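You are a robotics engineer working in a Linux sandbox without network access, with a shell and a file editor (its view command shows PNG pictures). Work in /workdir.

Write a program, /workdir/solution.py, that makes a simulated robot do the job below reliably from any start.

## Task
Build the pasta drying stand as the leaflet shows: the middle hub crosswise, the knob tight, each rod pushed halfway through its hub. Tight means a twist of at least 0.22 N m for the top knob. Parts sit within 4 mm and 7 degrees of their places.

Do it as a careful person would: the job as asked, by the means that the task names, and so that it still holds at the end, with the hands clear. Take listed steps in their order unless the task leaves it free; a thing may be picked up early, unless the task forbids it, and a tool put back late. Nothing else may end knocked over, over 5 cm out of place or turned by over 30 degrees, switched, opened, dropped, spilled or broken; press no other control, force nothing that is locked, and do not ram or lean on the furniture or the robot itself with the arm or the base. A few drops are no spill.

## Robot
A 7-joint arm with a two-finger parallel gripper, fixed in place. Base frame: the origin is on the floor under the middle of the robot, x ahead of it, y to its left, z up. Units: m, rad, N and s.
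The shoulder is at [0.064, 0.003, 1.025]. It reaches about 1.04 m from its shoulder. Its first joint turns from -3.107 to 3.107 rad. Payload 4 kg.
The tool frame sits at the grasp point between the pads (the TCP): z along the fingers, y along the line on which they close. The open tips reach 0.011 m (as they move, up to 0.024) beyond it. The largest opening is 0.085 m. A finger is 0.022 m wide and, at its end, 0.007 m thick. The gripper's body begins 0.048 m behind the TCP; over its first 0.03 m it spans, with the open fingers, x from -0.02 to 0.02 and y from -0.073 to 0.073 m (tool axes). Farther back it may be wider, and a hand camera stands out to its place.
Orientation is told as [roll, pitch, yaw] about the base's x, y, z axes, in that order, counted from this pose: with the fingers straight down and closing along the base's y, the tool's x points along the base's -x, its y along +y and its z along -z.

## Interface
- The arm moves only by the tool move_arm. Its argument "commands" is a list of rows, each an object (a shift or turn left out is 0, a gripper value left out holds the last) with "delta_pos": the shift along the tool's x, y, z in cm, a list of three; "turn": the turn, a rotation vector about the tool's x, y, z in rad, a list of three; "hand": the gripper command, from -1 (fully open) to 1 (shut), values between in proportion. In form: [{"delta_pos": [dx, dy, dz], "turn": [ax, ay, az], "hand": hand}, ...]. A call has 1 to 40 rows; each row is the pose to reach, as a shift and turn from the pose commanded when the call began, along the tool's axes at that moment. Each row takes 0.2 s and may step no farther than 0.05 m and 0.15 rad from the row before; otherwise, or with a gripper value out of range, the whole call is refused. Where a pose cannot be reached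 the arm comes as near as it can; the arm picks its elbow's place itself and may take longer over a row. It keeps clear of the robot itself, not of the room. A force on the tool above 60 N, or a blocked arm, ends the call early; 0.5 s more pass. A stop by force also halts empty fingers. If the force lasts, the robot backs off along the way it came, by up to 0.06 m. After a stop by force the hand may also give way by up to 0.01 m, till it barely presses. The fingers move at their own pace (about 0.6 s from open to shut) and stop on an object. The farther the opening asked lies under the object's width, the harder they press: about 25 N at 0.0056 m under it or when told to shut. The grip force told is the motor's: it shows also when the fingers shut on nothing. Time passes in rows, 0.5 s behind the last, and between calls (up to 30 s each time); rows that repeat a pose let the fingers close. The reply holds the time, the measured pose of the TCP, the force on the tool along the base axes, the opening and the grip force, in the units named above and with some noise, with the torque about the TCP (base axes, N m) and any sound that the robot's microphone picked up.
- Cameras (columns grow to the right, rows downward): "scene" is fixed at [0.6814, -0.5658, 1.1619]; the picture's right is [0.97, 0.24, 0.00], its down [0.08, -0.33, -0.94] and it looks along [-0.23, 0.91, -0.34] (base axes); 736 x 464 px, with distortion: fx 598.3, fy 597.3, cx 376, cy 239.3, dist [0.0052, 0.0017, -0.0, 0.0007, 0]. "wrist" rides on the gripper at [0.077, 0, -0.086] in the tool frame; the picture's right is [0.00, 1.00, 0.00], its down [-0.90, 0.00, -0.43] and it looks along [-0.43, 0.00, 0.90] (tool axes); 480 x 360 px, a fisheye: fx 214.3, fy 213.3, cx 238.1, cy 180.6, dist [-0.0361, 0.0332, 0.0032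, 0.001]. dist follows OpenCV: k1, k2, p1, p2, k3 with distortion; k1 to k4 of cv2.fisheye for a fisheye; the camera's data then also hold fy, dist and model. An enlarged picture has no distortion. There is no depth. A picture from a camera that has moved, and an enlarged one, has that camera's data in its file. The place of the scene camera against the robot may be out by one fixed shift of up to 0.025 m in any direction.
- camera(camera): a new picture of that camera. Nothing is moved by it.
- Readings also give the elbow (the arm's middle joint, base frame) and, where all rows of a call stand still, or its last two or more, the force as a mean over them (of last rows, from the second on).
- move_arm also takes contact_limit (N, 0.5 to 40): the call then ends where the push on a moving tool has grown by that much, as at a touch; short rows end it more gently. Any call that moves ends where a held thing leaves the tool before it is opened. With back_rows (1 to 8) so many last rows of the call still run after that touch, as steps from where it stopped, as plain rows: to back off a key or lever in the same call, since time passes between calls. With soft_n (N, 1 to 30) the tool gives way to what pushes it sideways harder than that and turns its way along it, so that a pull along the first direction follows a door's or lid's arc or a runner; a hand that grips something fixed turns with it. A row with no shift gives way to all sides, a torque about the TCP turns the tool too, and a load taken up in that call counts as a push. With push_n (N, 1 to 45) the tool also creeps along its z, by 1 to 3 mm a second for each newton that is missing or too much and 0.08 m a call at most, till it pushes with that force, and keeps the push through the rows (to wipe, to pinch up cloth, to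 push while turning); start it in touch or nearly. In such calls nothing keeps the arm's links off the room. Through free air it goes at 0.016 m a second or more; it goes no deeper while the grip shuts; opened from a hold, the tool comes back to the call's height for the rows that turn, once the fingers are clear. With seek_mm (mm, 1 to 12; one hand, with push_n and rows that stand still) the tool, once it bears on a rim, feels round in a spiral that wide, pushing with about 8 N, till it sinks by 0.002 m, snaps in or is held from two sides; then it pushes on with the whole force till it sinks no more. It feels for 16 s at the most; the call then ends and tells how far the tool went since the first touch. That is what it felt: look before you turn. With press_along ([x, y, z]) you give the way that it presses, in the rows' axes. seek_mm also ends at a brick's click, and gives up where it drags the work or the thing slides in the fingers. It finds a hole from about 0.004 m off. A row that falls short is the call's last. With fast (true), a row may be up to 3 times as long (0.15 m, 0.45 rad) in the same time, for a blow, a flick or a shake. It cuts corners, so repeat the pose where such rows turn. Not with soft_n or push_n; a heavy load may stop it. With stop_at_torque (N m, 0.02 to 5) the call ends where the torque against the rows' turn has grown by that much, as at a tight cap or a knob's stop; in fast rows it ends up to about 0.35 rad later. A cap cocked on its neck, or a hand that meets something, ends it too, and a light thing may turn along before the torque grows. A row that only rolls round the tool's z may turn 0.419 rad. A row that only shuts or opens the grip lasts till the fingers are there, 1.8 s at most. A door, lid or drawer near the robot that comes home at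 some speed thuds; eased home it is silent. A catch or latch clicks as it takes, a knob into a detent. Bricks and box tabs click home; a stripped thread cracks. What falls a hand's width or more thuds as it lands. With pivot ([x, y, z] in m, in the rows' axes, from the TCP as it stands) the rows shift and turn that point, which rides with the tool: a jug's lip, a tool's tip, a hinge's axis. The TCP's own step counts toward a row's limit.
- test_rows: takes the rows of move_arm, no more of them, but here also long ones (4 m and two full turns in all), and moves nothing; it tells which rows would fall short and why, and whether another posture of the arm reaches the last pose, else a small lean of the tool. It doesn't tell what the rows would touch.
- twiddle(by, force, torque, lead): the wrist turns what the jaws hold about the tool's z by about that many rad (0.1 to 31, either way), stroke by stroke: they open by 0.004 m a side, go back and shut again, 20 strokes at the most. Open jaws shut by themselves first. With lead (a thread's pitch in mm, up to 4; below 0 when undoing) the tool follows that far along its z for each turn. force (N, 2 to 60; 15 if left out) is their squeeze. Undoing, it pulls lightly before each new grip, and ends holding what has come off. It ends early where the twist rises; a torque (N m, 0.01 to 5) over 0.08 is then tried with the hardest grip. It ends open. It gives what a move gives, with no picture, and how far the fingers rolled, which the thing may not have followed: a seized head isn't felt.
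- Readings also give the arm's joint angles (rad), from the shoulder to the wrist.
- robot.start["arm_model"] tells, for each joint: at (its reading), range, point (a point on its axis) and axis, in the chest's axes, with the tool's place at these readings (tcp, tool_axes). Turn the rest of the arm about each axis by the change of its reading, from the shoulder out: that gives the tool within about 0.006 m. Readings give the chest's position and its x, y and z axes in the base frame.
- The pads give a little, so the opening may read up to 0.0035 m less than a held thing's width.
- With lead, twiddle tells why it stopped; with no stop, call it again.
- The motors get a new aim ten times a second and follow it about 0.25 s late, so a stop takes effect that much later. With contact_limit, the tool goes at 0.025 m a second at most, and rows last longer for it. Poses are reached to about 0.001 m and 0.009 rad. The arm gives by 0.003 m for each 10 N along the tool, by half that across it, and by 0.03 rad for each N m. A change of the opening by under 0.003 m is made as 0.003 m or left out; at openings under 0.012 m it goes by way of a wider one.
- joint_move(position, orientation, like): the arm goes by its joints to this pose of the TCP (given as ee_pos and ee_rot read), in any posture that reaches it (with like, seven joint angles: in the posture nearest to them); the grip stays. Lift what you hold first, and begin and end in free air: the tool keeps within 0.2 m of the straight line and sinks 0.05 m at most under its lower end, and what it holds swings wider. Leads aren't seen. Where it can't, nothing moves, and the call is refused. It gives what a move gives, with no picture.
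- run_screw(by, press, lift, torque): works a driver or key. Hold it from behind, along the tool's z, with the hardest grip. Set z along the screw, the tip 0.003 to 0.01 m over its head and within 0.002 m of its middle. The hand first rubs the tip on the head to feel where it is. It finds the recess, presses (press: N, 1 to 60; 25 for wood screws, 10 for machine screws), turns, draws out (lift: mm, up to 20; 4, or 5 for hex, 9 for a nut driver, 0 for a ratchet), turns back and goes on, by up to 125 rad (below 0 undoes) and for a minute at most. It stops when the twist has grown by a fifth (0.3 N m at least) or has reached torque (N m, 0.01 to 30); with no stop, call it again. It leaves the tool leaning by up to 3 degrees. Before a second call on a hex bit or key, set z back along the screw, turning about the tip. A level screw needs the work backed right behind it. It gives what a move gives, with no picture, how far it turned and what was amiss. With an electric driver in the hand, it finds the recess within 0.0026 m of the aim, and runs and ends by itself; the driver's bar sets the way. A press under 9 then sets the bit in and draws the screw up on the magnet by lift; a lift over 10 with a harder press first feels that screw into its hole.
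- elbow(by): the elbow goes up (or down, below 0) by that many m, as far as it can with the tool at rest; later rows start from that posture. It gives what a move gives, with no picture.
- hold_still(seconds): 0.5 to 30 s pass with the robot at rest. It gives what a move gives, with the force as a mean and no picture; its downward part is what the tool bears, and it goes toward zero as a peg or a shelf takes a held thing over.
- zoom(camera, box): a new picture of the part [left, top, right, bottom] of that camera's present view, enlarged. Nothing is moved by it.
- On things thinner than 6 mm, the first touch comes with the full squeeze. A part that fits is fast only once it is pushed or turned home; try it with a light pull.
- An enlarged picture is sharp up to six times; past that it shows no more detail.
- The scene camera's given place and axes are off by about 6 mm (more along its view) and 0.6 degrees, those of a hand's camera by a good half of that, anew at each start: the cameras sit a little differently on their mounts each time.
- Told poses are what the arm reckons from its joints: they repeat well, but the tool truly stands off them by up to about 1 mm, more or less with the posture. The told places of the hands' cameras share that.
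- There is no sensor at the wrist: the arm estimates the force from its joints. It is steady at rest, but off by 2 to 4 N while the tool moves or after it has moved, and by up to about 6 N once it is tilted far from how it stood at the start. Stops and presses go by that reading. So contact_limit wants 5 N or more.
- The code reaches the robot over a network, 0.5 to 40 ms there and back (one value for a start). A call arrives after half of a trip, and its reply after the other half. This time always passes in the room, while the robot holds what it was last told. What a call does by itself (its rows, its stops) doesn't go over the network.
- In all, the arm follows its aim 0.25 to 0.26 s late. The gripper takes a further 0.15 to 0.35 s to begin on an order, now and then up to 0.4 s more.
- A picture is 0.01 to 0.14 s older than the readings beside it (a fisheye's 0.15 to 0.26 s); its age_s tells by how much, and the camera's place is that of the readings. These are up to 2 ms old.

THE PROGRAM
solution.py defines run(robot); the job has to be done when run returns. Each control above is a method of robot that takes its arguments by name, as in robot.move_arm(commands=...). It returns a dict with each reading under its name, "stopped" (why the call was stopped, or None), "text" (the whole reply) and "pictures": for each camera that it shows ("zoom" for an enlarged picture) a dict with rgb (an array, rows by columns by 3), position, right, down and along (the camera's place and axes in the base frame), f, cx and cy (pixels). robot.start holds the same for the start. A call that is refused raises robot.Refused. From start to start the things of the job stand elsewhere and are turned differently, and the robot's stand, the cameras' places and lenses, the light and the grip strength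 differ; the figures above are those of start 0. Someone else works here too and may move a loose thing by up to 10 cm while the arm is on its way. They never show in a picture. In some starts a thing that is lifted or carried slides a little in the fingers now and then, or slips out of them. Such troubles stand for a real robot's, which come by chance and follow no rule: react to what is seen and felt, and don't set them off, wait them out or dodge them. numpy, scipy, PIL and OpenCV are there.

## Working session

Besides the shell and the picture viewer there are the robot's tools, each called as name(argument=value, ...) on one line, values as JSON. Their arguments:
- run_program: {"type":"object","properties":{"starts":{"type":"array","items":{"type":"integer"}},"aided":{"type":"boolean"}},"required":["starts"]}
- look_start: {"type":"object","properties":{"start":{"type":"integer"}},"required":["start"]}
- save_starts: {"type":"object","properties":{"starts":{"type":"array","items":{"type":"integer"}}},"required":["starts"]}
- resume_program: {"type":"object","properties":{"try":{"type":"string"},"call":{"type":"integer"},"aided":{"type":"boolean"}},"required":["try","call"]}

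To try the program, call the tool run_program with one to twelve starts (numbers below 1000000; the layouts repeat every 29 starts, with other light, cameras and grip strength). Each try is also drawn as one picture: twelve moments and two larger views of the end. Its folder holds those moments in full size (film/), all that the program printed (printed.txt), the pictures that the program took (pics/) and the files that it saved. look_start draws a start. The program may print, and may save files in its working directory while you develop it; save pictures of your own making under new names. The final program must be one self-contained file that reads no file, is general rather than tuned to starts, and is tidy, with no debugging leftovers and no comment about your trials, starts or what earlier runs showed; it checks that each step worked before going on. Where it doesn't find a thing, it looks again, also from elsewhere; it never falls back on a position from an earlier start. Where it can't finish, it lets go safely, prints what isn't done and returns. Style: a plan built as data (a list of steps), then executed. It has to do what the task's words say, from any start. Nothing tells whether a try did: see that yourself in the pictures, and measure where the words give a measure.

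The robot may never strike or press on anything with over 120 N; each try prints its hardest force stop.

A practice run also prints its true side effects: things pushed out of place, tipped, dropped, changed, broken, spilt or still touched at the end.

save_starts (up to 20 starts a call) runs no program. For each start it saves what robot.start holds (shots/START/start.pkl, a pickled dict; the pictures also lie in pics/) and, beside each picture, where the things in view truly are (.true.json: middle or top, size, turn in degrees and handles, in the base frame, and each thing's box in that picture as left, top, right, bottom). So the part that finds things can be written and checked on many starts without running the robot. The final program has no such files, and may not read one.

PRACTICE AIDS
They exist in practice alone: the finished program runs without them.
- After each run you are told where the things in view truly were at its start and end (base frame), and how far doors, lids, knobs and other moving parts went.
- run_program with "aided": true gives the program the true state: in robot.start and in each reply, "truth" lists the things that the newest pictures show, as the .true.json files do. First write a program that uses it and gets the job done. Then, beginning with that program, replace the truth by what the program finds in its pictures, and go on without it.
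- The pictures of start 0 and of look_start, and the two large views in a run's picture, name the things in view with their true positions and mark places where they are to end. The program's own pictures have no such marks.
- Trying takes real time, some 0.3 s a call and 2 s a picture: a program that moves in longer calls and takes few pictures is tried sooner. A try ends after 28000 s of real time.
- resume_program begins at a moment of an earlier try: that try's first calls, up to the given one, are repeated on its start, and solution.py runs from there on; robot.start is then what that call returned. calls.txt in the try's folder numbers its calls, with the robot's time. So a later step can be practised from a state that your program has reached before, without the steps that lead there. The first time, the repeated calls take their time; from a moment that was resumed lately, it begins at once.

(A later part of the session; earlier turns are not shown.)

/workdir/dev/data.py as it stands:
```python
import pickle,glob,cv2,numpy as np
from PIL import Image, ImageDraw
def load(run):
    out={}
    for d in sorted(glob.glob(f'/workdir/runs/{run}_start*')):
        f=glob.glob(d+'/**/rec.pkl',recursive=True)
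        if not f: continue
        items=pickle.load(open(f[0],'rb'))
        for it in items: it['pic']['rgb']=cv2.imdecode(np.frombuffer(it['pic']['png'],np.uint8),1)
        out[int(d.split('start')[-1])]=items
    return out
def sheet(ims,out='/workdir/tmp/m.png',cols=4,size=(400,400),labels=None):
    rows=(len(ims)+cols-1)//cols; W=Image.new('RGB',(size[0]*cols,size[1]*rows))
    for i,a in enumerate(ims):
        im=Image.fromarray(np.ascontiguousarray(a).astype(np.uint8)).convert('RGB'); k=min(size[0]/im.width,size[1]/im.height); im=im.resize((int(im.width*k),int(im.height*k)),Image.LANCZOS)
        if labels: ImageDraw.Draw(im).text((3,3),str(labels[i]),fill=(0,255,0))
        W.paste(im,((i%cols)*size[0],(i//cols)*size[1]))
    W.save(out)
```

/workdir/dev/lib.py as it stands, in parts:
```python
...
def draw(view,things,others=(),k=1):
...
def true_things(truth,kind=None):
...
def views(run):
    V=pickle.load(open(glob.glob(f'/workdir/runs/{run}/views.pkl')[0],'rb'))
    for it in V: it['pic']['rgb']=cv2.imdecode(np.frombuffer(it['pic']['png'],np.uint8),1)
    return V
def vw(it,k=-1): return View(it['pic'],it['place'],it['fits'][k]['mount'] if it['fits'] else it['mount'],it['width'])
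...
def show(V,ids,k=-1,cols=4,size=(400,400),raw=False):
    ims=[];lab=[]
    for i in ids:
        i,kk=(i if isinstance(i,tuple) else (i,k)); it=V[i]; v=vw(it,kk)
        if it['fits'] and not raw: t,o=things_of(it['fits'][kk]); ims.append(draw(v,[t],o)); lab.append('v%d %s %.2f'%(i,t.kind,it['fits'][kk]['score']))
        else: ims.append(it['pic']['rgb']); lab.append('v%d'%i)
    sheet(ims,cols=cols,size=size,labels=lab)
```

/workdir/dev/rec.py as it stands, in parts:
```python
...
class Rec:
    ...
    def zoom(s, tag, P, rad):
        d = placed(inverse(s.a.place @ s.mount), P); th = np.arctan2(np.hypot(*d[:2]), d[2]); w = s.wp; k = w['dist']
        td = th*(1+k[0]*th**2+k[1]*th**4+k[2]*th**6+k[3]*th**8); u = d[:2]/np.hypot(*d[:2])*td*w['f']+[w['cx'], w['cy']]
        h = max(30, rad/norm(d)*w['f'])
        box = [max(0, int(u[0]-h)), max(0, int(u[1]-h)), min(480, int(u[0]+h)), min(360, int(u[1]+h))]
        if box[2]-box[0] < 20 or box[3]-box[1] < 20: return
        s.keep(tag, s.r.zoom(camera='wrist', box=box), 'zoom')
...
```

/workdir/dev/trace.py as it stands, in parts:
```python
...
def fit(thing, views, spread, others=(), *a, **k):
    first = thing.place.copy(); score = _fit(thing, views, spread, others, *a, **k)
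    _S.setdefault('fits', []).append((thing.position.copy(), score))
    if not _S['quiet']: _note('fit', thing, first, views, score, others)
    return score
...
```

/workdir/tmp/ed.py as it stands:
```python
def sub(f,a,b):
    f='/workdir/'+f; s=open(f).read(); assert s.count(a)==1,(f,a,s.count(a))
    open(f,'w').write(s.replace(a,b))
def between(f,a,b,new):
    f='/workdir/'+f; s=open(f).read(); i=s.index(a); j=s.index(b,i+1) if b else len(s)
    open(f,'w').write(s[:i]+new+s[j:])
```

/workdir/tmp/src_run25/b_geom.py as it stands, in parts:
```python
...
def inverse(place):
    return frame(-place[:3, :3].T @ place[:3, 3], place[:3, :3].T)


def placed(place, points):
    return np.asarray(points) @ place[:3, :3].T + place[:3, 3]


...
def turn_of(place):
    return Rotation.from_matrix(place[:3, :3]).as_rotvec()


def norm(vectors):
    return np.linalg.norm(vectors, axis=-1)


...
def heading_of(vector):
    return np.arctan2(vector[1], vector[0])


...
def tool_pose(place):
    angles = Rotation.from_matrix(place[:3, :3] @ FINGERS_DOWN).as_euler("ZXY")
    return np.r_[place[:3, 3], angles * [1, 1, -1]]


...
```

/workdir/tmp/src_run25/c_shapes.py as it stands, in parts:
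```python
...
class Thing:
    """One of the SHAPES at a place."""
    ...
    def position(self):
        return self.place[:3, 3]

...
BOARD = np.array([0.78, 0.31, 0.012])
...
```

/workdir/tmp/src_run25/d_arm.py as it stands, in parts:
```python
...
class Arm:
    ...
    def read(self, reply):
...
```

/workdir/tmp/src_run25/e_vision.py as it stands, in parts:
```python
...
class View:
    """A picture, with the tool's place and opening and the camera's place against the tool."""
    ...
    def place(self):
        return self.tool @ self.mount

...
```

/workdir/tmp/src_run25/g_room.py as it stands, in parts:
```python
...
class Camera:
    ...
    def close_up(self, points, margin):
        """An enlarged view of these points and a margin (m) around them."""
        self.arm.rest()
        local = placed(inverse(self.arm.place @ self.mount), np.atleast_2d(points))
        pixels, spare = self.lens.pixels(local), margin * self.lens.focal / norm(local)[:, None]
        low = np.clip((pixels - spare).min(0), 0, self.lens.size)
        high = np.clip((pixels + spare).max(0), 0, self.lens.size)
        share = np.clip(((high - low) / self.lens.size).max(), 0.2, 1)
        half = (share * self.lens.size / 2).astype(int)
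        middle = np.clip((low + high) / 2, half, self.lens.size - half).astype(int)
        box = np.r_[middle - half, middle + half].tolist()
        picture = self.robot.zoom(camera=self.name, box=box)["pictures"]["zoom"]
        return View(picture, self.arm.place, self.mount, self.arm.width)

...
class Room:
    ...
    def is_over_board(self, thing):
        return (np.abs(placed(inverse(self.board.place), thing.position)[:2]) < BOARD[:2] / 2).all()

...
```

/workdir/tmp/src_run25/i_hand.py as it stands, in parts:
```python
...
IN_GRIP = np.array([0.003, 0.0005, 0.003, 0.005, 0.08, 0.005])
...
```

View /workdir/tmp/m.png

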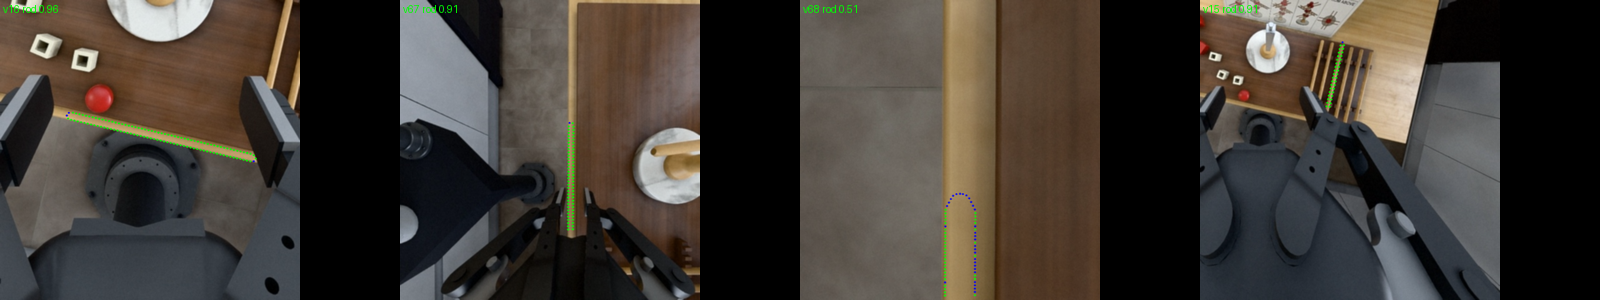

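```bash
cd /workdir && awk '/second rod of the lowest/,0' runs/027_start100/log.txt | cut -c1-170 | sed -n 18,400p | grep -v "rod 0\.[0-4]" | head -50; awk '/first rod of the top/,0' runs/027_start118/log.txt | grep "close_on" | cut -c1-150
```

```text
 666.9 #357      scan 
 668.0 #359       scan_strays 
 668.0 #359      go [ 568  300 1058] [112   0  25]
 672.9 #361      scan 
 674.0 #363       scan_strays 
 674.0 #363      go [ 225  631 1070] [112   0  11]
 681.3 #366      scan 
 682.4 #368       scan_strays 
 682.4 #368      go [ 426  159 1058] [112   0  25]
 691.4 #372      scan 
 692.4 #374       scan_strays 
 692.4 #374        best/11 v72 rod 0.69 [360.6 272.3 968.1] moved [ 39.5 -35.6 -27.8] [0.7 0.4 0.5] err [-174.4  -84.7  197.1] tilt 90 ends [132.2 261.9]
 692.4 #375        best/9 v73 rod 0.70 [372.9 261.1 956.8] moved [ 12.2 -11.1 -11.2] [-0.9 -0.8 -0.2] err [-162.1  -95.9  185.8] tilt 90 ends [123.6 248.1]
 692.4 #375        best/11 v72 rod 0.69 [360.7 272.3 968.1] moved [ 39.6 -35.8 -27.5] [0.7 0.3 0.5] err [-174.3  -84.7  197.1] tilt 90 ends [132.3 262. ]
 692.4 #376        best/9 v74 rod 0.69 [373.7 260.4 956.9] moved [ 13.  -11.8 -11.2] [-1.  -0.9 -0.2] err [-161.3  -96.6  185.9] tilt 90 ends [123.8 247.9]
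 692.4 #376        best/11 v72 rod 0.81 [300.  353.7 730.3] moved [ 41.3 -43.9  -4.5] [-0.8 -0.9 -0.1] err [-235.    -3.3  -40.7] tilt 90 ends [-43.5 -37.8]
 692.4 #376        best/11 v72 rod 0.73 [378.6 256.2 954.8] moved [ 31.6 -27.8 -22.9] [-0.8 -1.1  0.3] err [-156.4 -100.8  183.8] tilt 90 ends [123.4 244.2]
 692.4 #377        best/9 v75 rod 0.78 [395.9 239.7 944.3] moved [ 17.3 -16.5 -10.5] [-0.4 -0.3 -0.2] err [-139.1 -117.3  173.3] tilt 90 ends [114.  232.6]
 692.4 #377     go [ 415  222 1003] [137   0  41]
 702.5 #378     look_again 
 703.5 #380      best/9 v76 rod 0.86 [402.8 245.6 943.8] moved [ 6.9  5.9 -0.5] [ 0.1 -0.1 -1.2] err [-132.2 -111.4  172.8] tilt 90 ends [113.5 232.2]
 703.5 #380      best/1 v76 rod 0.87 [403.4 245.2 943.5] moved [ 0.6 -0.4 -0.3] [ 0. -0.  0.] err [-131.6 -111.8  172.5] tilt 90 ends [113.1 231.8]
 703.5 #380      measure_end 
 703.5 #381     go [ 422  227 1002] [136   0  41]
 705.8 #382     close_on rod [396 252 961] [136   0  41] w 0.010 cost 11.14
 712.5 #386      TROUBLE the fingers did not close on the part
 712.5 #386   start_rod 
 712.5 #386    fetch 
 712.5 #386     search 
 712.5 #386      go [ 569  300 1058] [113   0  25]
 715.2 #388      scan 
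 716.2 #390       scan_strays 
 716.2 #390      go [ 403  454 1070] [113   0  11]
 720.9 #392      scan 
 722.0 #394       scan_strays 
 722.0 #394      go [ 226  631 1070] [113   0  11]
 726.9 #396      scan 
 727.9 #398       scan_strays 
 727.9 #398      go [ 427  159 1058] [113   0  25]
 736.6 #402      scan 
 737.7 #404       scan_strays 
 737.7 #404        best/11 v81 rod 0.56 [ 502.   243.1 1083.9] moved [19.6 32.8 33.3] [ 0.3 -1.6 -0.5] err [-85.  -60.9 312.9] tilt 90 ends [220.4 405.4]
 737.7 #404        best/11 v81 rod 0.82 [331.6 321.9 729.8] moved [-44.4  41.9  -4.9] [0.2 0.1 0.1] err [-203.4  -35.1  -41.2] tilt 90 ends [-41.8 -40.5]
 737.7 #404        best/11 v81 rod 0.81 [188.9 463.3 736. ] moved [  6.8 -10.5   1.3] [ 0.   0.  -0.1] err [-212.1 -103.7 -135. ] tilt 90 ends [-135.1 -134.9]
 737.7 #404        best/11 v81 rod 0.58 [ 547.7  273.3 1043.8] moved [ 1.8  8.8 21. ] [-0.3  0.7 -0.3] err [-39.3 -30.7 272.8] tilt 90 ends [148.8 396.8]
 737.7 #405        best/9 v82 rod 0.69 [ 548.2  273.6 1044.7] moved [0.5 0.3 0.9] [ 0.   0.2 -0. ] err [-38.8 -30.4 273.7] tilt 90 ends [149.7 397.7]
 737.7 #405        best/11 v81 rod 0.57 [431.8 297.5 874.3] moved [-43.   42.    0.8] [-0.  -0.1 -0.1] err [-103.2  -59.5  103.3] tilt 90 ends [103.2 103.4]
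 737.7 #406        best/9 v83 rod 0.59 [416.  313.7 875.1] moved [-15.7  16.3   0.8] [ 0.2  0.1 -0.1] err [-119.   -43.3  104.1] tilt 90 ends [103.7 104.5]
 737.7 #406        best/11 v81 rod 0.59 [346.6 395.7 897.6] moved [-33.8  31.2  -3.1] [ 0.   0.2 -0.2] err [ -54.4 -171.3   26.6] tilt 90 ends [22.  31.2]
 737.7 #407        best/11 v81 rod 0.71 [360.6 271.8 965.1] moved [ 39.6 -35.6 -28.8] [0.8 0.4 0.5] err [-174.4  -85.2  194.1] tilt 90 ends [127.4 260.8]
 955.4 #588     close_on rod [464  51 783] [-45   0  25] w 0.010 cost 7.91
1043.8 #627     close_on rod [312 193 945] [134   0  -3] w 0.010 cost 8.07
1197.2 #680     close_on rod [224 285 968] [135   0  -6] w 0.010 cost 9.27
1365.0 #732     close_on rod [234 273 977] [135   0  -6] w 0.010 cost 9.29
1736.5 #831     close_on rod [236 264 974] [135   0  38] w 0.010 cost 9.42
1873.6 #880     close_on rod [235 273 976] [135   0  -6] w 0.010 cost 9.26
2007.6 #931     close_on rod [184 325 889] [134   0 -11] w 0.010 cost 8.81
2228.3 #1004     close_on rod [258 250 966] [-44   0   2] w 0.010 cost 9.07
2352.3 #1049     close_on rod [268 240 913] [134   0  -2] w 0.010 cost 7.61
2774.2 #1156     close_on rod [642 104 784] [45  0  0] w 0.010 cost 8.36
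2800.3 #1171     close_on rod [641 103 781] [45  0  0] w 0.010 cost 8.21
2827.7 #1186     close_on rod [640 102 781] [45  0  0] w 0.010 cost 8.22
2853.9 #1201     close_on rod [641 103 781] [44  0  0] w 0.010 cost 8.22
2879.8 #1216     close_on rod [640 103 782] [45  0  0] w 0.010 cost 8.21
2905.2 #1231     close_on rod [641 103 781] [45  0  0] w 0.010 cost 8.22
2930.1 #1246     close_on rod [641 104 781] [45  0  0] w 0.010 cost 8.20
2955.4 #1261     close_on rod [641 103 781] [45  0  0] w 0.010 cost 8.21
2978.9 #1276     close_on rod [640 102 781] [45  0  0] w 0.010 cost 8.21
3003.8 #1291     close_on rod [641 103 780] [45  0  0] w 0.010 cost 8.21
3028.1 #1306     close_on rod [641 103 781] [45  0  0] w 0.010 cost 8.22
3052.4 #1321     close_on rod [640 102 781] [45  0  0] w 0.010 cost 8.22
```

```bash
cd /workdir && grep -n "#1156 \|#1171 " runs/027_start118/log.txt | head; awk '/ #1150 /,/ #1172 /' runs/027_start118/log.txt | cut -c1-170 | tail -32; grep "rod" runs/027_start118/log.txt | grep "best/11" | head -9 | cut -c1-150
```

```text
2076:2774.2 #1156     close_on rod [642 104 784] [45  0  0] w 0.010 cost 8.36
2090:2800.3 #1171     close_on rod [641 103 781] [45  0  0] w 0.010 cost 8.21
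  43.1 #43     best/11 v23 rod 0.76 [590.2 155.6 771.8] moved [0.1 0.2 0. ] [ 0.   0.  -0.1] err [ 1.2 -1.4  0.8] tilt 90 ends [0.8 0.8]
  43.1 #44     best/11 v24 rod 0.63 [619.6 129.8 771.8] moved [4.2 3.4 0. ] [-0.  -0.   0.3] err [ 4.6 -1.2  0.8] tilt 90 ends [0.8 0.8]
  43.1 #45     best/11 v25 rod 0.95 [563.8 183.1 771.8] moved [-3.9 -3.8  0. ] [ 0.  0. -0.] err [ 0.8 -0.9  0.8] tilt 90 ends [0.8 0.8]
  43.1 #46     best/11 v26 rod 0.59 [642.8  99.1 771.8] moved [ 0.4 -0.4  0. ] [ 0.  0. -0.] err [ 1.8 -4.9  0.8] tilt 90 ends [0.8 0.8]
  43.1 #47     best/11 v27 rod 0.96 [541.6 213.4 771.8] moved [-8.8 -8.7  0. ] [ 0.   0.  -0.1] err [4.6 3.4 0.8] tilt 90 ends [0.8 0.8]
  43.1 #48     best/11 v28 rod 0.79 [300.6 227.7 771.8] moved [ 0.1 -0.1  0. ] [-0.  0. -0.] err [-236.4   17.7    0.8] tilt 90 ends [0.8 0.8]
  43.1 #49     best/11 v29 rod 0.76 [401.4 127.1 771.8] moved [ 22.  -23.6   0. ] [-0.   0.  -0.7] err [-135.6  -82.9    0.8] tilt 90 ends [0.8 0.8]
  43.1 #50     best/11 v30 rod 0.85 [458.8  69.2 771.8] moved [-3.   3.6  0. ] [ 0. -0.  0.] err [-104.2 -114.8    0.8] tilt 90 ends [0.8 0.8]
  43.1 #51     best/11 v31 rod 0.86 [171.5 357.6 771.8] moved [ 13.5 -13.1   0. ] [-0.   0.  -0.2] err [-365.5  147.6    0.8] tilt 90 ends [0.8 0.8]
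```

```bash
cd /workdir && echo 14; awk '/screw the knob/,0' runs/027_start14/log.txt | cut -c1-190 | head -24; echo 16; awk '/screw the knob/,0' runs/027_start16/log.txt | cut -c1-190 | head -22; echo; awk '/middle hub on/,0' runs/027_start16/log.txt | cut -c1-190 | head -24; echo 17;  awk '/third collar/,0' runs/027_start17/log.txt | cut -c1-190 | head -12; grep collar runs/027_start17/log.txt | head -12 | cut -c1-170
```

```text
14
 361.0 #258  carry_out ===== screw the knob on, tight (real 436)
 361.0 #258   fetch 
 361.0 #258    search 
 362.5 #259    go [-18 592 834] [60  0  0]
 367.3 #262    look_again 
 368.3 #264     fit v57 knob 0.95 [-17.4 591.8 769.4] moved [ 0.4 -0.5  0.1] [0.  0.  0.1] err [-0.4 -1.2  0.4] tilt 0
 368.3 #264    go [-17 592 834] [60  0  0]
 370.7 #266    close_on knob [-17 592 779] [60  0  0] w 0.038 cost 0.47
 376.6 #269   go [ 345  400 1064] [48  0  0]
 382.5 #273   measure_hold 
 383.5 #275   hold v58 knob 0.68 [ 344.8  399.1 1052.1] moved [-1.5 -1.2 -1.1] [-1.1  0.8  0.1] err [-2.2 -0.9 -0.9] tilt 0
 383.5 #275   measure_stand 
 383.5 #275    fit v58 foot 0.91 [375.4 433.6 752.2] moved [-0.  -0.4  0. ] [ 0.  0. -0.] err [-0.6 -0.4  0.2] tilt 0
 383.5 #275   go [ 376  435 1062] [48  0  1]
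 392.9 #282   !! move_arm stopped in row 6: CONTACT None [0.3758, 0.4347, 1.0557] 0.0376  
 394.8 #284   fetch 
 394.8 #284   go [ 346  401 1065] [48  0  1]
 396.0 #285   measure_hold 
 397.0 #287   hold v59 knob 0.76 [ 346.4  400.2 1054.1] moved [0.9 0.7 0.6] [-0.9  0.8  0. ] err [-0.6 -0.8  0.1] tilt 0
 397.0 #287   measure_stand 
 397.0 #287    fit v59 foot 0.91 [375.4 433.6 752.2] moved [-0.  0.  0.] [ 0.   0.  -0.1] err [-0.6 -0.4  0.2] tilt 0
 397.0 #287   go [ 375  434 1061] [48  0  3]
 406.2 #294   !! move_arm stopped in row 6: CONTACT None [0.3754, 0.4343, 1.0557] 0.0376  
 408.1 #296   fetch 
16
 494.9 #362  carry_out ===== screw the knob on, tight (real 590)
 494.9 #362   fetch 
 494.9 #362    search 
 494.9 #362    go [312 294 834] [120   0   0]
 498.3 #364    look_again 
 499.3 #366     fit v76 knob 0.95 [311.2 296.7 768.9] moved [-1.2  2.2 -0.2] [0. 0. 0.] err [ 1.2 -0.3 -0.1] tilt 0
 499.3 #366    go [311 297 834] [120   0   0]
 500.5 #367    close_on knob [311 297 779] [120   0   0] w 0.038 cost 0.14
 506.2 #370   go [ 427  390 1064] [117   0   0]
 511.1 #373   measure_hold 
 512.0 #375   hold v77 knob 0.59 [ 426.9  390.8 1052.2] moved [ 0.  -0.4  0.3] [-0.3 -0.3 -0. ] err [ 0.9 -2.2 -0.8] tilt 1
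 512.0 #375   measure_stand 
 512.0 #375    fit v77 foot 0.87 [406.3 431.3 752.4] moved [-0.1  0.5  0. ] [0. 0. 0.] err [ 0.3 -0.7  0.4] tilt 0
 512.0 #375   go [ 406  431 1061] [117   0   0]
 522.0 #383   release 
 595.1 #391   !! twiddle  None [0.4058, 0.432, 1.0465] 0.0547 15.882 [1.213, 0.648, 0.67, 1.035, -0.374, 1.567, -3.067]
 595.1 #391   knob_gap 
 596.1 #393    best/3 v78 knob 0.28 [ 406.3  431.4 1033.6] moved [ 0.   0.1 -1.8] [ 0. -0.  0.] err [ 0.3 -0.6 -1.4] tilt 0
 596.1 #393    TROUBLE the knob is not on the post
 596.1 #393   fetch 
 596.1 #393    search 
 596.1 #393     go [ 359  465 1064] [-49   0  25]

 214.8 #158  carry_out ===== put the middle hub on the post, crosswise (real 290)
 214.8 #158   fetch 
 214.8 #158    search 
 216.0 #159    go [184 614 833] [134   0  20]
 221.8 #163    look_again 
 222.8 #165     fit v44 hub 0.07 [165.9 630.2 766.1] moved [-0.9 -0.9  0.1] [ 0.   0.  -0.1] err [ 8.9 82.2  0.1] tilt 0
 222.8 #165     identify v44 hub 0.06 [135.5 601.1 785.4] moved [-30.4 -29.1  19.3] [-122.2   10.5  122.2] err [-21.5  53.1  19.4] tilt 0
 222.8 #165     scan 
 222.8 #167      identify v46 hub 0.84 [158.2 547.4 766.4] moved [25.1 -8.9 -8. ] [  0.    0.  135.5] err [ 1.2 -0.6  0.4] tilt 0
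 222.8 #167     search 
 222.8 #167    go [176 530 833] [136   0  20]
 225.8 #168    look_again 
 226.8 #170     fit v47 hub 0.97 [157.1 547.8 766.4] moved [-1.   0.4  0. ] [0.  0.  0.3] err [ 0.1 -0.2  0.4] tilt 0
 226.8 #170    go [175 531 833] [136   0  20]
 227.9 #171    close_on hub [161 544 781] [136   0  20] w 0.040 cost 0.33
 233.2 #174   go [ 360  409 1065] [26  0 20]
 242.1 #179   measure_hold 
 243.1 #181    TROUBLE the held part is not to be made out
 243.1 #181   fetch 
 243.1 #181   go [ 360  409 1065] [26  0 20]
 245.6 #182   measure_hold 
 246.6 #184    TROUBLE the held part is not to be made out
 246.6 #184   set_down 
 246.6 #184    measure_hold 
17
 245.0 #178  carry_out ===== put the third collar on the post (real 305)
 245.0 #178   fetch 
 245.0 #178    search 
 245.0 #178    TROUBLE no collar can be taken
 245.0 #178   fetch 
 245.0 #178    search 
 245.0 #178    TROUBLE no collar can be taken
 245.0 #178   fetch 
 245.0 #178    search 
 245.0 #178    TROUBLE no collar can be taken
 245.0 #178   fetch 
 245.0 #178    search 
  46.8 #34     identify v11 collar 0.97 [351.8 275.5 769.4] moved [-4.3 -3.1 -4. ] [ 0.   0.  73.5] err [-0.2 -0.5 -0.6] tilt 0
  46.8 #35     identify v12 collar 0.92 [441.1 552.  769.4] moved [-5.   0.4 -4. ] [ 0.   0.  31.9] err [ 0.1 -0.  -0.6] tilt 0
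  46.8 #36     identify v13 collar 0.97 [458.9 452.9 769.5] moved [-2.2  3.4 -4. ] [0.  0.  9.2] err [-0.1 -0.1 -0.5] tilt 0
  74.8 #60  carry_out ===== put the first collar on the post (real 149)
  88.3 #68     fit v31 collar 0.98 [459.  452.7 769.7] moved [ 0.1 -0.2  0.2] [ 0.   0.  -0.3] err [-0.  -0.3 -0.3] tilt 0
  89.5 #69    close_on collar [455 452 781] [ 9  0 20] w 0.026 cost -0.04
  99.9 #76   hold v32 collar 0.83 [ 522.5  367.8 1054.5] moved [0.1 0.4 0.6] [0.4 0.3 0. ] err [-0.5 -0.2  0.5] tilt 0
 119.5 #90   fit v33 collar 0.90 [558.5 338.8 840.2] moved [-0.3 -0.8  0.7] [-0.  -0.3 -0.5] err [ 0.5 -0.2  0.2] tilt 0
 154.4 #115  carry_out ===== put the second collar on the post (real 235)
 160.8 #120     fit v37 collar 0.98 [441.4 551.6 769.6] moved [ 0.3 -0.4  0.2] [ 0.   0.  -0.2] err [ 0.4 -0.4 -0.4] tilt 0
 162.0 #121    close_on collar [438 549 781] [32  0 20] w 0.026 cost -0.04
 175.8 #131   hold v38 collar 0.88 [ 532.1  303.5 1054.6] moved [-0.2  0.2  0.7] [-0.4  0.3 -0.1] err [0.1 0.5 0.6] tilt 1
```

```bash
cd /workdir && awk '/screw the knob/,0' runs/027_start14/log.txt | cut -c1-190 | sed -n 25,60p | grep -v "go \|measure_\|fetch"; python3 - <<'EOF'
exec(open('/workdir/dev/lib.py').read())
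V=views('027_start16'); W=views('027_start14'); U=views('027_start118')
k=[i for i,it in enumerate(W) if it['fits'] and it['fits'][-1]['kind']=='knob' and it['fits'][-1]['score']<0.55][0]
A=[V[48],V[77],V[78],W[58],W[k],U[23],U[24],U[26]]
print(k)
show(A,range(8),cols=4,size=(480,360))
EOF
```

```text
 410.4 #299   hold v60 knob 0.79 [ 345.8  400.  1053.5] moved [ 0.4 -0.   0.3] [-0.3  0.3 -0. ] err [-0.2 -0.   0.5] tilt 1
 410.4 #299    fit v60 foot 0.94 [375.8 433.5 752.2] moved [ 0.5 -0.2  0. ] [ 0.   0.  -0.1] err [-0.2 -0.5  0.2] tilt 0
 415.7 #302   !! move_arm stopped in row 6: CONTACT None [0.3743, 0.4347, 1.0557] 0.0376  
 419.8 #307   hold v61 knob 0.82 [ 345.6  399.6 1053.6] moved [ 0.3  0.2 -0.3] [-0.3  0.2  0. ] err [-0.4 -0.4  0.6] tilt 1
 419.8 #307    fit v61 foot 0.91 [375.5 433.5 752.2] moved [-0.3  0.1  0. ] [ 0.   0.  -0.1] err [-0.5 -0.5  0.2] tilt 0
 428.9 #314   !! move_arm stopped in row 6: CONTACT None [0.3757, 0.4326, 1.0557] 0.0376  
 433.0 #319   hold v62 knob 0.84 [ 345.1  399.3 1052.6] moved [ 0.2  0.3 -0.1] [ 0. -0.  0.] err [ 0.1 -0.7  0.6] tilt 1
 433.0 #319    fit v62 foot 0.88 [375.4 433.6 752.2] moved [-0.1  0.1  0. ] [ 0.   0.  -0.1] err [-0.6 -0.4  0.2] tilt 0
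 442.9 #327   release 
 513.5 #335   !! twiddle  None [0.375, 0.4335, 1.0467] 0.0549 15.533 [1.145, 0.562, 0.403, 1.117, -0.223, 1.494, -2.819]
 513.5 #335   knob_gap 
 514.6 #337    best/3 v63 knob 0.78 [ 374.5  433.9 1035.8] moved [-1.   0.4  0.5] [-0.1 -0.1  0. ] err [-1.5  0.9  0.8] tilt 0
 585.4 #339   !! twiddle  None [0.3752, 0.4342, 1.0415] 0.0549 15.533 [1.129, 0.572, 0.379, 1.114, -0.218, 1.496, -2.801]
 585.4 #339   knob_gap 
 586.4 #341    best/3 v64 knob 0.36 [ 375.4  433.7 1032.1] moved [-0.   0.1 -3.1] [0. 0. 0.] err [-0.6  0.7  0.1] tilt 0
 586.4 #341    TROUBLE the knob is not on the post
 586.4 #341    search 
 593.5 #346     scan 
 597.7 #350     scan 
12
```

View /workdir/tmp/m.png

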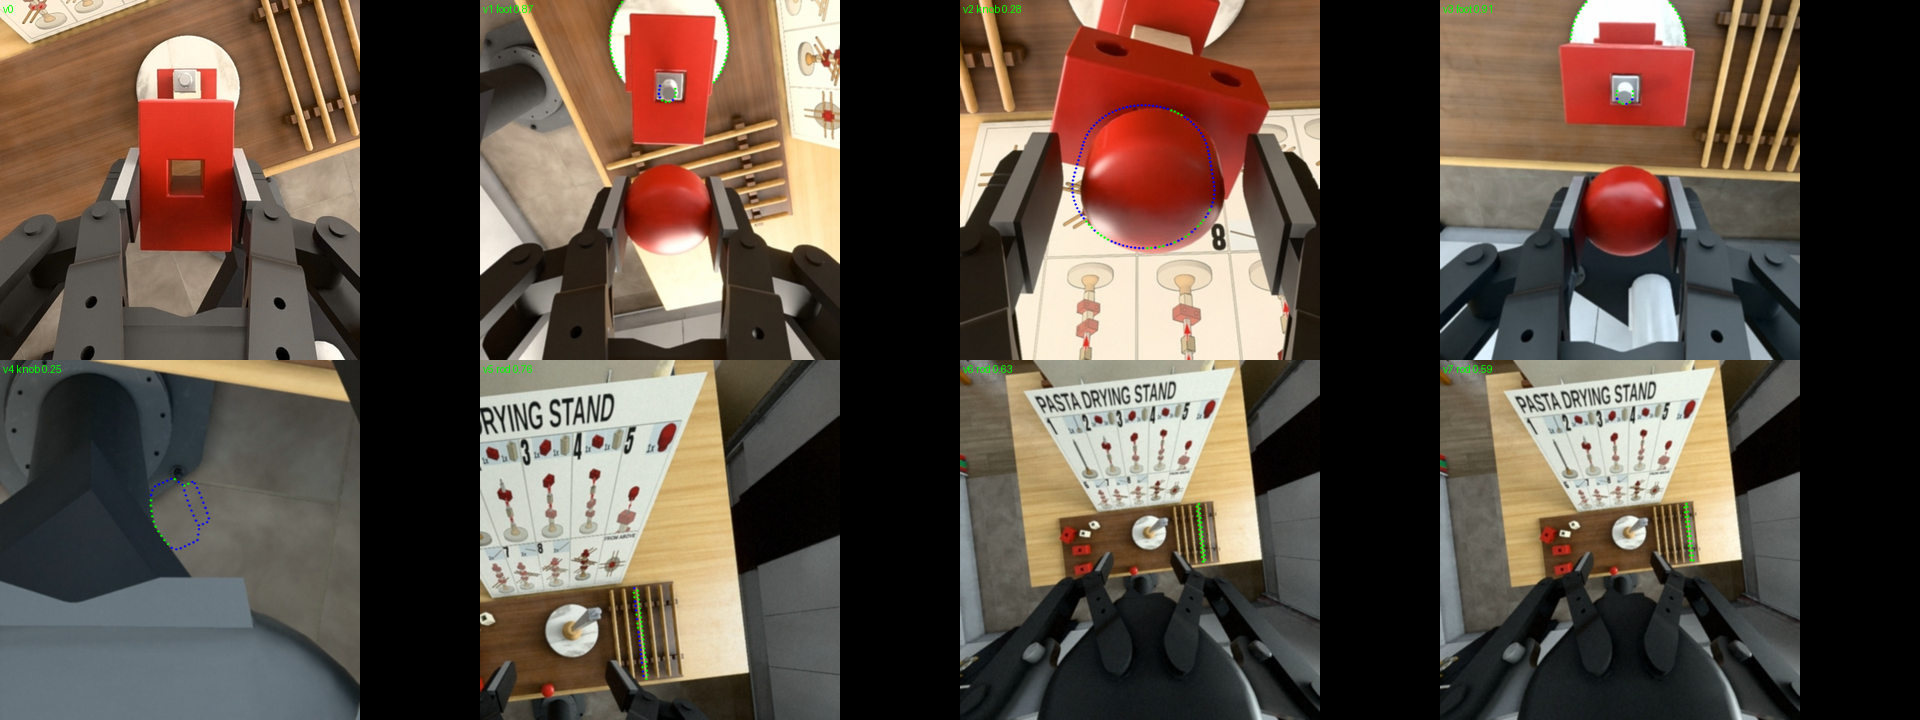

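```bash
cd /workdir && python3 - <<'EOF'
exec(open('/workdir/dev/lib.py').read())
U=views('027_start118')
for i in range(19,33):
    p=U[i]['pic']; print(i,U[i]['n'],p['rgb'].shape,p['f'],p['cx'],p['cy'],p.get('model'),tool_pose(U[i]['place']), [f['kind'] for f in U[i]['fits']])
EOF
grep -n "zoom" runs/027_start118/calls.txt | sed -n 18,32p | cut -c1-150; sed -n 1,22p runs/027_start118/log.txt | cut -c1-170
```

```text
19 39 (480, 480, 3) 877.7 466.2 -155.4 None [ 0.39  0.32  1.06  0.67 -0.    0.44] ['collar']
20 40 (480, 480, 3) 832.4 -153.4 342.7 None [ 0.39  0.32  1.06  0.67 -0.    0.44] ['collar']
21 41 (480, 480, 3) 768.1 -110.0 596.5 None [ 0.39  0.32  1.06  0.67 -0.    0.44] ['collar']
22 42 (480, 480, 3) 554.9 -259.4 46.4 None [ 0.39  0.32  1.06  0.67 -0.    0.44] ['collar']
23 43 (480, 480, 3) 175.5 103.5 376.2 None [ 0.39  0.32  1.06  0.67 -0.    0.44] ['rod', 'rod']
24 44 (480, 480, 3) 111.9 239.8 239.8 None [ 0.39  0.32  1.06  0.67 -0.    0.44] ['rod', 'rod']
25 45 (480, 480, 3) 267.6 17.7 280.8 None [ 0.39  0.32  1.06  0.67 -0.    0.44] ['rod', 'rod']
26 46 (480, 480, 3) 111.9 239.8 239.8 None [ 0.39  0.32  1.06  0.67 -0.    0.44] ['rod', 'rod']
27 47 (480, 480, 3) 312.1 37.2 309.7 None [ 0.39  0.32  1.06  0.67 -0.    0.44] ['rod', 'rod']
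28 48 (480, 480, 3) 435.5 221.7 42.8 None [ 0.39  0.32  1.06  0.67 -0.    0.44] ['rod', 'rod']
29 49 (480, 480, 3) 427.7 75.5 45.6 None [ 0.39  0.32  1.06  0.67 -0.    0.44] ['rod', 'rod']
30 50 (480, 480, 3) 423.7 -57.7 57.8 None [ 0.39  0.32  1.06  0.67 -0.    0.44] ['rod', 'rod']
31 51 (480, 480, 3) 869.3 488.6 -143.6 None [ 0.39  0.32  1.06  0.67 -0.    0.44] ['rod', 'rod']
32 52 (480, 480, 3) 176.9 100.6 379.1 None [ 0.39  0.32  1.06  0.67 -0.    0.44] ['rod', 'rod']
39:39 50.3 s zoom
40:40 51.7 s zoom
41:41 52.4 s zoom
42:42 53.9 s zoom
43:43 56.0 s zoom
44:44 56.6 s zoom
45:45 57.3 s zoom
46:46 58.0 s zoom
47:47 58.8 s zoom
48:48 59.6 s zoom
49:49 60.5 s zoom
50:50 61.4 s zoom
51:51 62.2 s zoom
52:52 63.0 s zoom
57:57 68.0 s zoom
   0.0 #0  carry_out ===== find the foot and the parts (real 0)
  10.7 #4   best/3 v0 foot 0.77 [467.4 325.1 751.5] moved [ 305.4 -454.   346.9] [0. 0. 0.] err [ 1.4 -0.9 -0.5] tilt 0
  10.7 #5   best/6 v1 foot 0.86 [467.5 324.2 748.6] moved [ 0.1 -0.9 -2.9] [0.  0.  0.4] err [ 1.5 -1.8 -3.4] tilt 0
  10.7 #5   best/3 v0 leaflet 0.99 [543.3 444.2 742. ] moved [345.6  93.   -0.1] [  -0.     0.  -172.6] 
  10.7 #5   calibrate 
  10.7 #5    go [ 401  272 1067] [39  0 20]
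  15.3 #8    go [ 492  244 1067] [107   0  20]
  20.2 #12    go [ 420  288 1092] [39  0  0]
  25.5 #16    go [ 395  367 1067] [-30   0  20]
  30.8 #20    go [ 414  283 1056] [39  0 34]
  36.1 #24    fit v6 foot 0.91 [466.4 325.  752.6] moved [-1.   0.8  4. ] [ 0.   0.  -0.6] err [ 0.4 -1.   0.6] tilt 0
  36.1 #24    best/6 v2 foot 0.89 [466.3 325.2 752.6] moved [-0.2  0.1 -0. ] [  0.    0.  -45.3] err [ 0.3 -0.8  0.6] tilt 0
  36.1 #24    fit v6 foot 0.91 [466.4 325.  752.8] moved [ 0.2 -0.1  0.1] [0.  0.  0.7] err [ 0.4 -1.   0.8] tilt 0
  36.1 #24    fit v6 foot 0.91 [466.4 325.  752.8] moved [-0.  0.  0.] [0.  0.  0.2] err [ 0.4 -1.   0.8] tilt 0
  36.1 #24   best/3 v0 leaflet 0.99 [543.3 444.2 746.2] moved [210.4 255.1  -0.1] [   0.     0.  -178.5] 
  36.1 #24   best/3 v0 board 0.80 [401.2 348.4 752.8] moved [-8.7  1.1  0. ] [ 0.  0. -0.] 
  36.1 #24   best/7 v0 board 0.82 [412.7 336.9 752.8] moved [ 11.5 -11.5   0. ] [ 0.  0. -0.] 
  36.1 #24   search 
  36.1 #24    go [ 392  318 1058] [39  0 25]
  42.1 #25    scan 
  43.1 #28     identify v8 knob 0.96 [278.2 270.4 769.6] moved [-1.7 -2.7 -5.2] [0.  0.  0.5] err [-0.8 -0.6  0.6] tilt 0
  43.1 #29     identify v9 hub 0.96 [201.4 528.8 766.6] moved [  8.6 -11.3  -8.2] [  0.    0.  133.5] err [ 0.4 -0.2  0.6] tilt 0
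```

```bash
cd /workdir && grep -n -A14 "def close_up" tmp/src_bak3/g_room.py; cat > solution.py <<'EOF'
def run(robot):
    for cam, boxes in (("wrist", [[300,40,360,200],[200,150,400,200],[190,130,290,230],[320,20,460,160],[400,10,470,300],[100,60,380,300]]), ("scene", [[100,200,600,260],[300,50,360,400],[300,200,400,300]])):
        for b in boxes:
            p = robot.zoom(camera=cam, box=b)["pictures"]["zoom"]
            print(cam, b, p["rgb"].shape, p["f"], p["cx"], p["cy"])
EOF
```

```text
33:    def close_up(self, points, margin):
34-        """An enlarged view of these points and a margin (m) around them."""
35-        self.arm.rest()
36-        local = placed(inverse(self.arm.place @ self.mount), np.atleast_2d(points))
37-        pixels, spare = self.lens.pixels(local), margin * self.lens.focal / norm(local)[:, None]
38-        low = np.clip((pixels - spare).min(0), 0, self.lens.size)
39-        high = np.clip((pixels + spare).max(0), 0, self.lens.size)
40-        half = int(np.clip((high - low).max() / 2, 36, self.lens.size.min() / 2))
41-        middle = np.clip((low + high) / 2, half, self.lens.size - half).astype(int)
42-        box = np.r_[middle - half, middle + half].tolist()
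43-        picture = self.robot.zoom(camera="wrist", box=box)["pictures"]["zoom"]
44-        return View(picture, self.arm.place, self.mount, self.arm.width)
45-
46-    def shows(self, points, others=()):
47-        """Which of the points a picture from here would show."""
```

run_program(starts=[0], aided=true)

```text
start 0: the program ran to its end; ended at 0 s after 9 calls; force stops 0; side effects: none; picture: runs/028_start0/film.png
truly, at the start (base frame, m): marble foot middle [0.475, 0.255, 0.89], turned -44.0 degrees; collar middle [0.467, 0.409, 0.77], turned -34.0 degrees; hub middle [0.187, 0.421, 0.766], turned -40.0 degrees; collar middle [0.274, 0.403, 0.77], turned -62.0 degrees; hub middle [0.251, 0.484, 0.766], turned -46.0 degrees; collar middle [0.308, 0.24, 0.77], turned -104.0 degrees; hub middle [0.298, 0.613, 0.766], turned 72.0 degrees; drying rod middle [0.589, 0.168, 0.771], turned -45.0 degrees; drying rod middle [0.615, 0.141, 0.771], turned -45.0 degrees; drying rod middle [0.641, 0.115, 0.771], turned -45.0 degrees; drying rod middle [0.668, 0.089, 0.771], turned -45.0 degrees; drying rod middle [0.694, 0.063, 0.771], turned -45.0 degrees; drying rod middle [0.72, 0.037, 0.771], turned -45.0 degrees; top knob middle [0.431, 0.127, 0.769], turned -98.0 degrees
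truly, at the end (base frame, m): marble foot middle [0.475, 0.255, 0.89], turned -44.0 degrees; collar middle [0.467, 0.409, 0.77], turned -34.0 degrees; hub middle [0.187, 0.421, 0.766], turned -40.0 degrees; collar middle [0.274, 0.403, 0.77], turned -62.0 degrees; hub middle [0.251, 0.484, 0.766], turned -46.0 degrees; collar middle [0.308, 0.24, 0.77], turned -104.0 degrees; hub middle [0.298, 0.613, 0.766], turned 72.0 degrees; drying rod middle [0.589, 0.168, 0.771], turned -45.0 degrees; drying rod middle [0.615, 0.141, 0.771], turned -45.0 degrees; drying rod middle [0.641, 0.115, 0.771], turned -45.0 degrees; drying rod middle [0.668, 0.089, 0.771], turned -45.0 degrees; drying rod middle [0.694, 0.063, 0.771], turned -45.0 degrees; drying rod middle [0.72, 0.037, 0.771], turned -45.0 degrees; top knob middle [0.431, 0.127, 0.769], turned -98.0 degrees
wrist [300, 40, 360, 200] (480, 480, 3) 474.0 -17.0 430.7
wrist [200, 150, 400, 200] (480, 480, 3) 419.3 75.8 254.0
wrist [190, 130, 290, 230] (480, 480, 3) 980.3 230.2 242.8
wrist [320, 20, 460, 160] (480, 480, 3) 235.1 -24.2 503.9
wrist [400, 10, 470, 300] (480, 480, 3) 111.9 239.8 239.8
wrist [100, 60, 380, 300] (480, 480, 3) 267.8 235.3 241.2
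scene [100, 200, 600, 260] (461, 736, 3) 881.3 406.4 244.0
scene [300, 50, 360, 400] (461, 736, 3) 786.7 428.4 249.1
scene [300, 200, 400, 300] (461, 736, 3) 2753.3 487.6 181.0
```

```bash
cd /workdir && python3 - <<'EOF'
exec(open('/workdir/tmp/ed.py').read())
sub('src/g_room.py','''        share = np.clip(((high - low) / self.lens.size).max(), 0.2, 1)
        half = (share * self.lens.size / 2).astype(int)
''','''        half = np.maximum((high - low) / 2, self.lens.size.min() / 10).astype(int)
''')
sub('src/g_room.py','''        return (np.abs(placed(inverse(self.board.place), thing.position)[:2]) < BOARD[:2] / 2).all()''',
'''        """Whether it is over the board, and well off the strips of table along its sides."""
        offset = np.abs(placed(inverse(self.board.place), thing.position)[:2])
        return (offset < BOARD[:2] / 2 - [0, 0.05]).all()''')
exec(open('/workdir/dev/lib.py').read())
V=views('027_start16')
ims=[]
for i in (48,49):
    it=V[i]; v=vw(it); tcp=it['place'][:3,3]
    t=min(true_things(it['truth'],'hub'),key=lambda t:norm(t.position-tcp))
    print(it['pic']['f'],it['width'],t.position, np.degrees(heading_of(t.place[:3,0])), np.degrees(tool_pose(it['place'])[3:]))
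    foot=true_things(it['truth'],'foot')[0]
    ims.append(draw(v,[t],[foot],2))
    p=t.position.copy(); s=fit(t,v,IN_GRIP,[foot],it['place'][:3,:3]); print(s,(t.position-p)*1000); ims.append(draw(v,[t],[foot],2))
sheet(ims[:2],cols=2,size=(800,800))
EOF
grep " hold v" runs/027_start*/log.txt | awk '{print $6, $7}' | sort | awk '{a[$1]=a[$1]" "$2} END{for(k in a) print k, a[k]}'
```

```text
340.9 0.04 [0.37 0.41 1.05] -154.0 [25.77  0.48 20.28]
0.4007002878886584 [-0.57 -0.25 -0.05]
337.9 0.04 [0.37 0.41 1.05] -154.0 [26.22 -0.16 20.17]
0.392290648783051 [-0.34 -0.14  0.77]
hub  0.55 0.56 0.58 0.61 0.80 0.80 0.80 0.82 0.82 0.84 0.84 0.86 0.86 0.87 0.87 0.87 0.89 0.89 0.89 0.90 0.90 0.91 0.92 0.92 0.92 0.92 0.92 0.92 0.93 0.96
knob  0.59 0.68 0.71 0.76 0.76 0.79 0.79 0.82 0.84 0.84 0.85 0.89 0.90
collar  0.56 0.61 0.61 0.65 0.69 0.71 0.72 0.72 0.72 0.78 0.79 0.80 0.82 0.82 0.83 0.83 0.83 0.83 0.83 0.84 0.84 0.85 0.85 0.85 0.86 0.86 0.86 0.87 0.88 0.89
```

View /workdir/tmp/m.png

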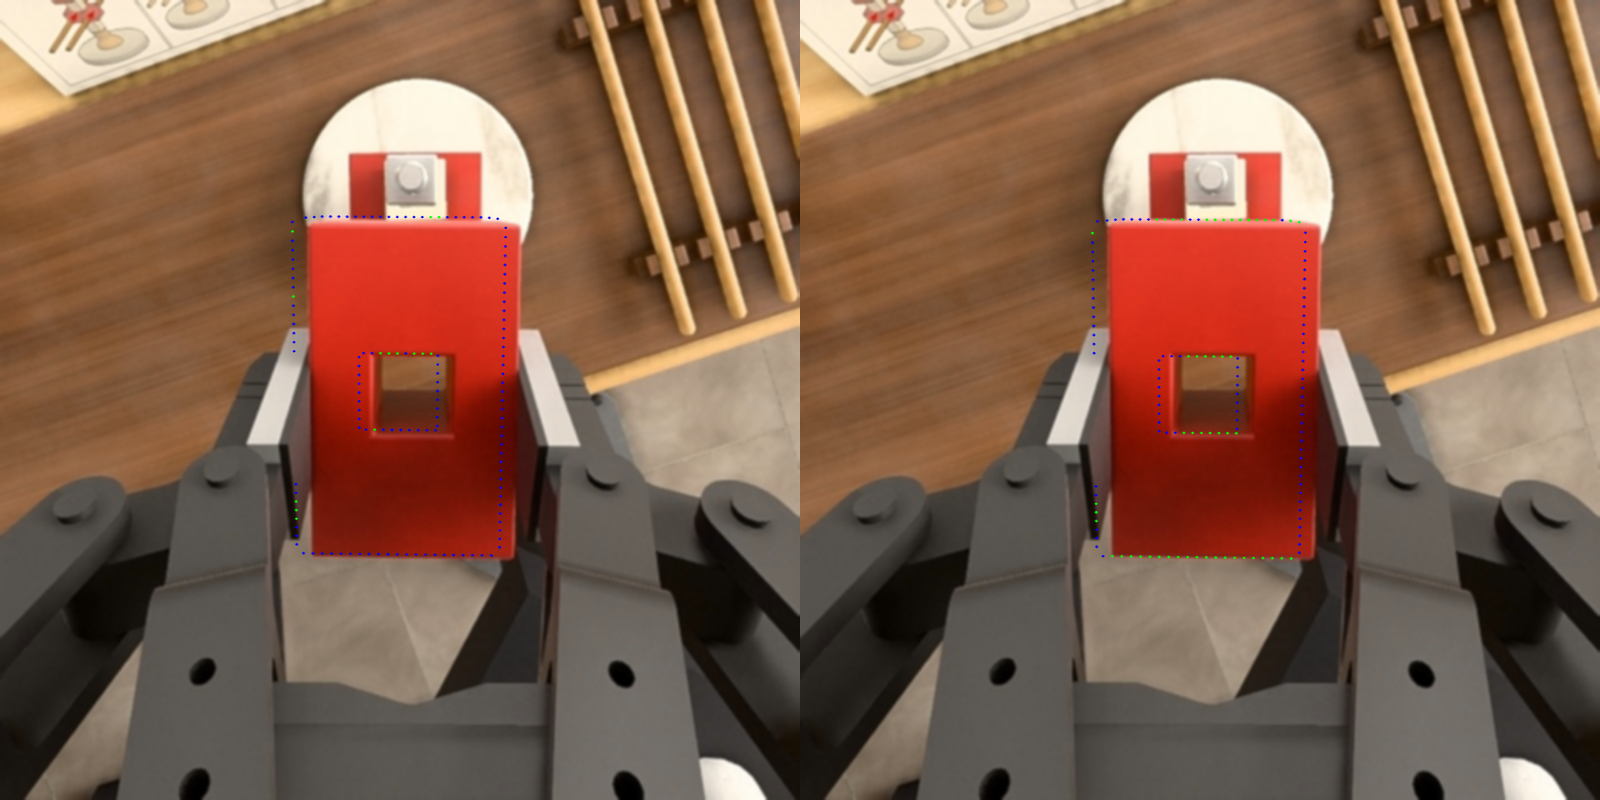

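```bash
cd /workdir && sed -n 2,15p runs/027_start16/log.txt | cut -c1-170; cat > tmp/c1.py <<'EOF'
exec(open('/workdir/dev/lib.py').read())
import sys
run=sys.argv[1]
V=views(run)
last=[i for i,it in enumerate(V[:12]) if it['fits'] and it['fits'][-1]['kind']=='foot'][-1]
f=V[last]['fits'][-1]; foot=Thing('foot',f['place'])
ims=[]
for i in range(2,last+1):
    v=View(V[i]['pic'],V[i]['place'],f['mount'],V[i]['width']); ims.append(draw(v,[foot],[],2))
d=inverse(V[0]['mount'])@f['mount']; print(d[:3,3]*1000,np.degrees(turn_of(d)))
sheet(ims,cols=3,size=(640,640))
EOF
python3 tmp/c1.py 027_start16
```

```text
   9.1 #4   best/1 v0 foot 0.75 [405.5 430.3 757. ] moved [ 3.1  3.2 -5.4] [0. 0. 0.] err [ 0.5 -1.7  5. ] tilt 0
   9.1 #5   best/6 v1 foot 0.85 [405.4 429.4 755.3] moved [-0.1 -0.9 -1.7] [  0.    0.  -15.2] err [ 0.4 -2.6  3.3] tilt 0
   9.1 #5   best/3 v0 leaflet 0.99 [507.7 546.9 748.8] moved [ 7.2 -7.5 -0. ] [-0.  -0.   5.1] 
   9.1 #5   calibrate 
   9.1 #5    go [ 353  363 1073] [51  0 20]
  14.1 #8    go [ 448  357 1073] [120   0  20]
  18.9 #12    go [ 368  382 1099] [51  0  0]
  24.2 #16    go [ 325  454 1073] [-18   0  20]
  29.4 #20    go [ 363  376 1063] [51  0 34]
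  37.5 #26    fit v6 foot 0.88 [406.3 430.6 752.8] moved [ 1.   1.3 -2.5] [ 0.   0.  -1.2] err [ 1.3 -1.4  0.8] tilt 0
  37.5 #26    best/6 v2 foot 0.89 [406.6 430.5 752.8] moved [ 0.3 -0.1 -0. ] [  0.    0.  -44.8] err [ 1.6 -1.5  0.8] tilt 0
  37.5 #26    fit v6 foot 0.88 [406.3 430.7 752.5] moved [-0.2  0.2 -0.4] [ 0.   0.  -1.9] err [ 1.3 -1.3  0.5] tilt 0
  37.5 #26    fit v6 foot 0.89 [406.4 430.7 752.4] moved [ 0.  -0.  -0.1] [ 0.   0.  -0.8] err [ 1.4 -1.3  0.4] tilt 0
  37.5 #26   best/3 v0 leaflet 0.99 [508.2 549.6 745.9] moved [ 6.6 -6.1 -0. ] [-0.  -0.   5.6] 
[ 2.15 -1.78  2.77] [ 0.   -0.05 -0.5 ]
```

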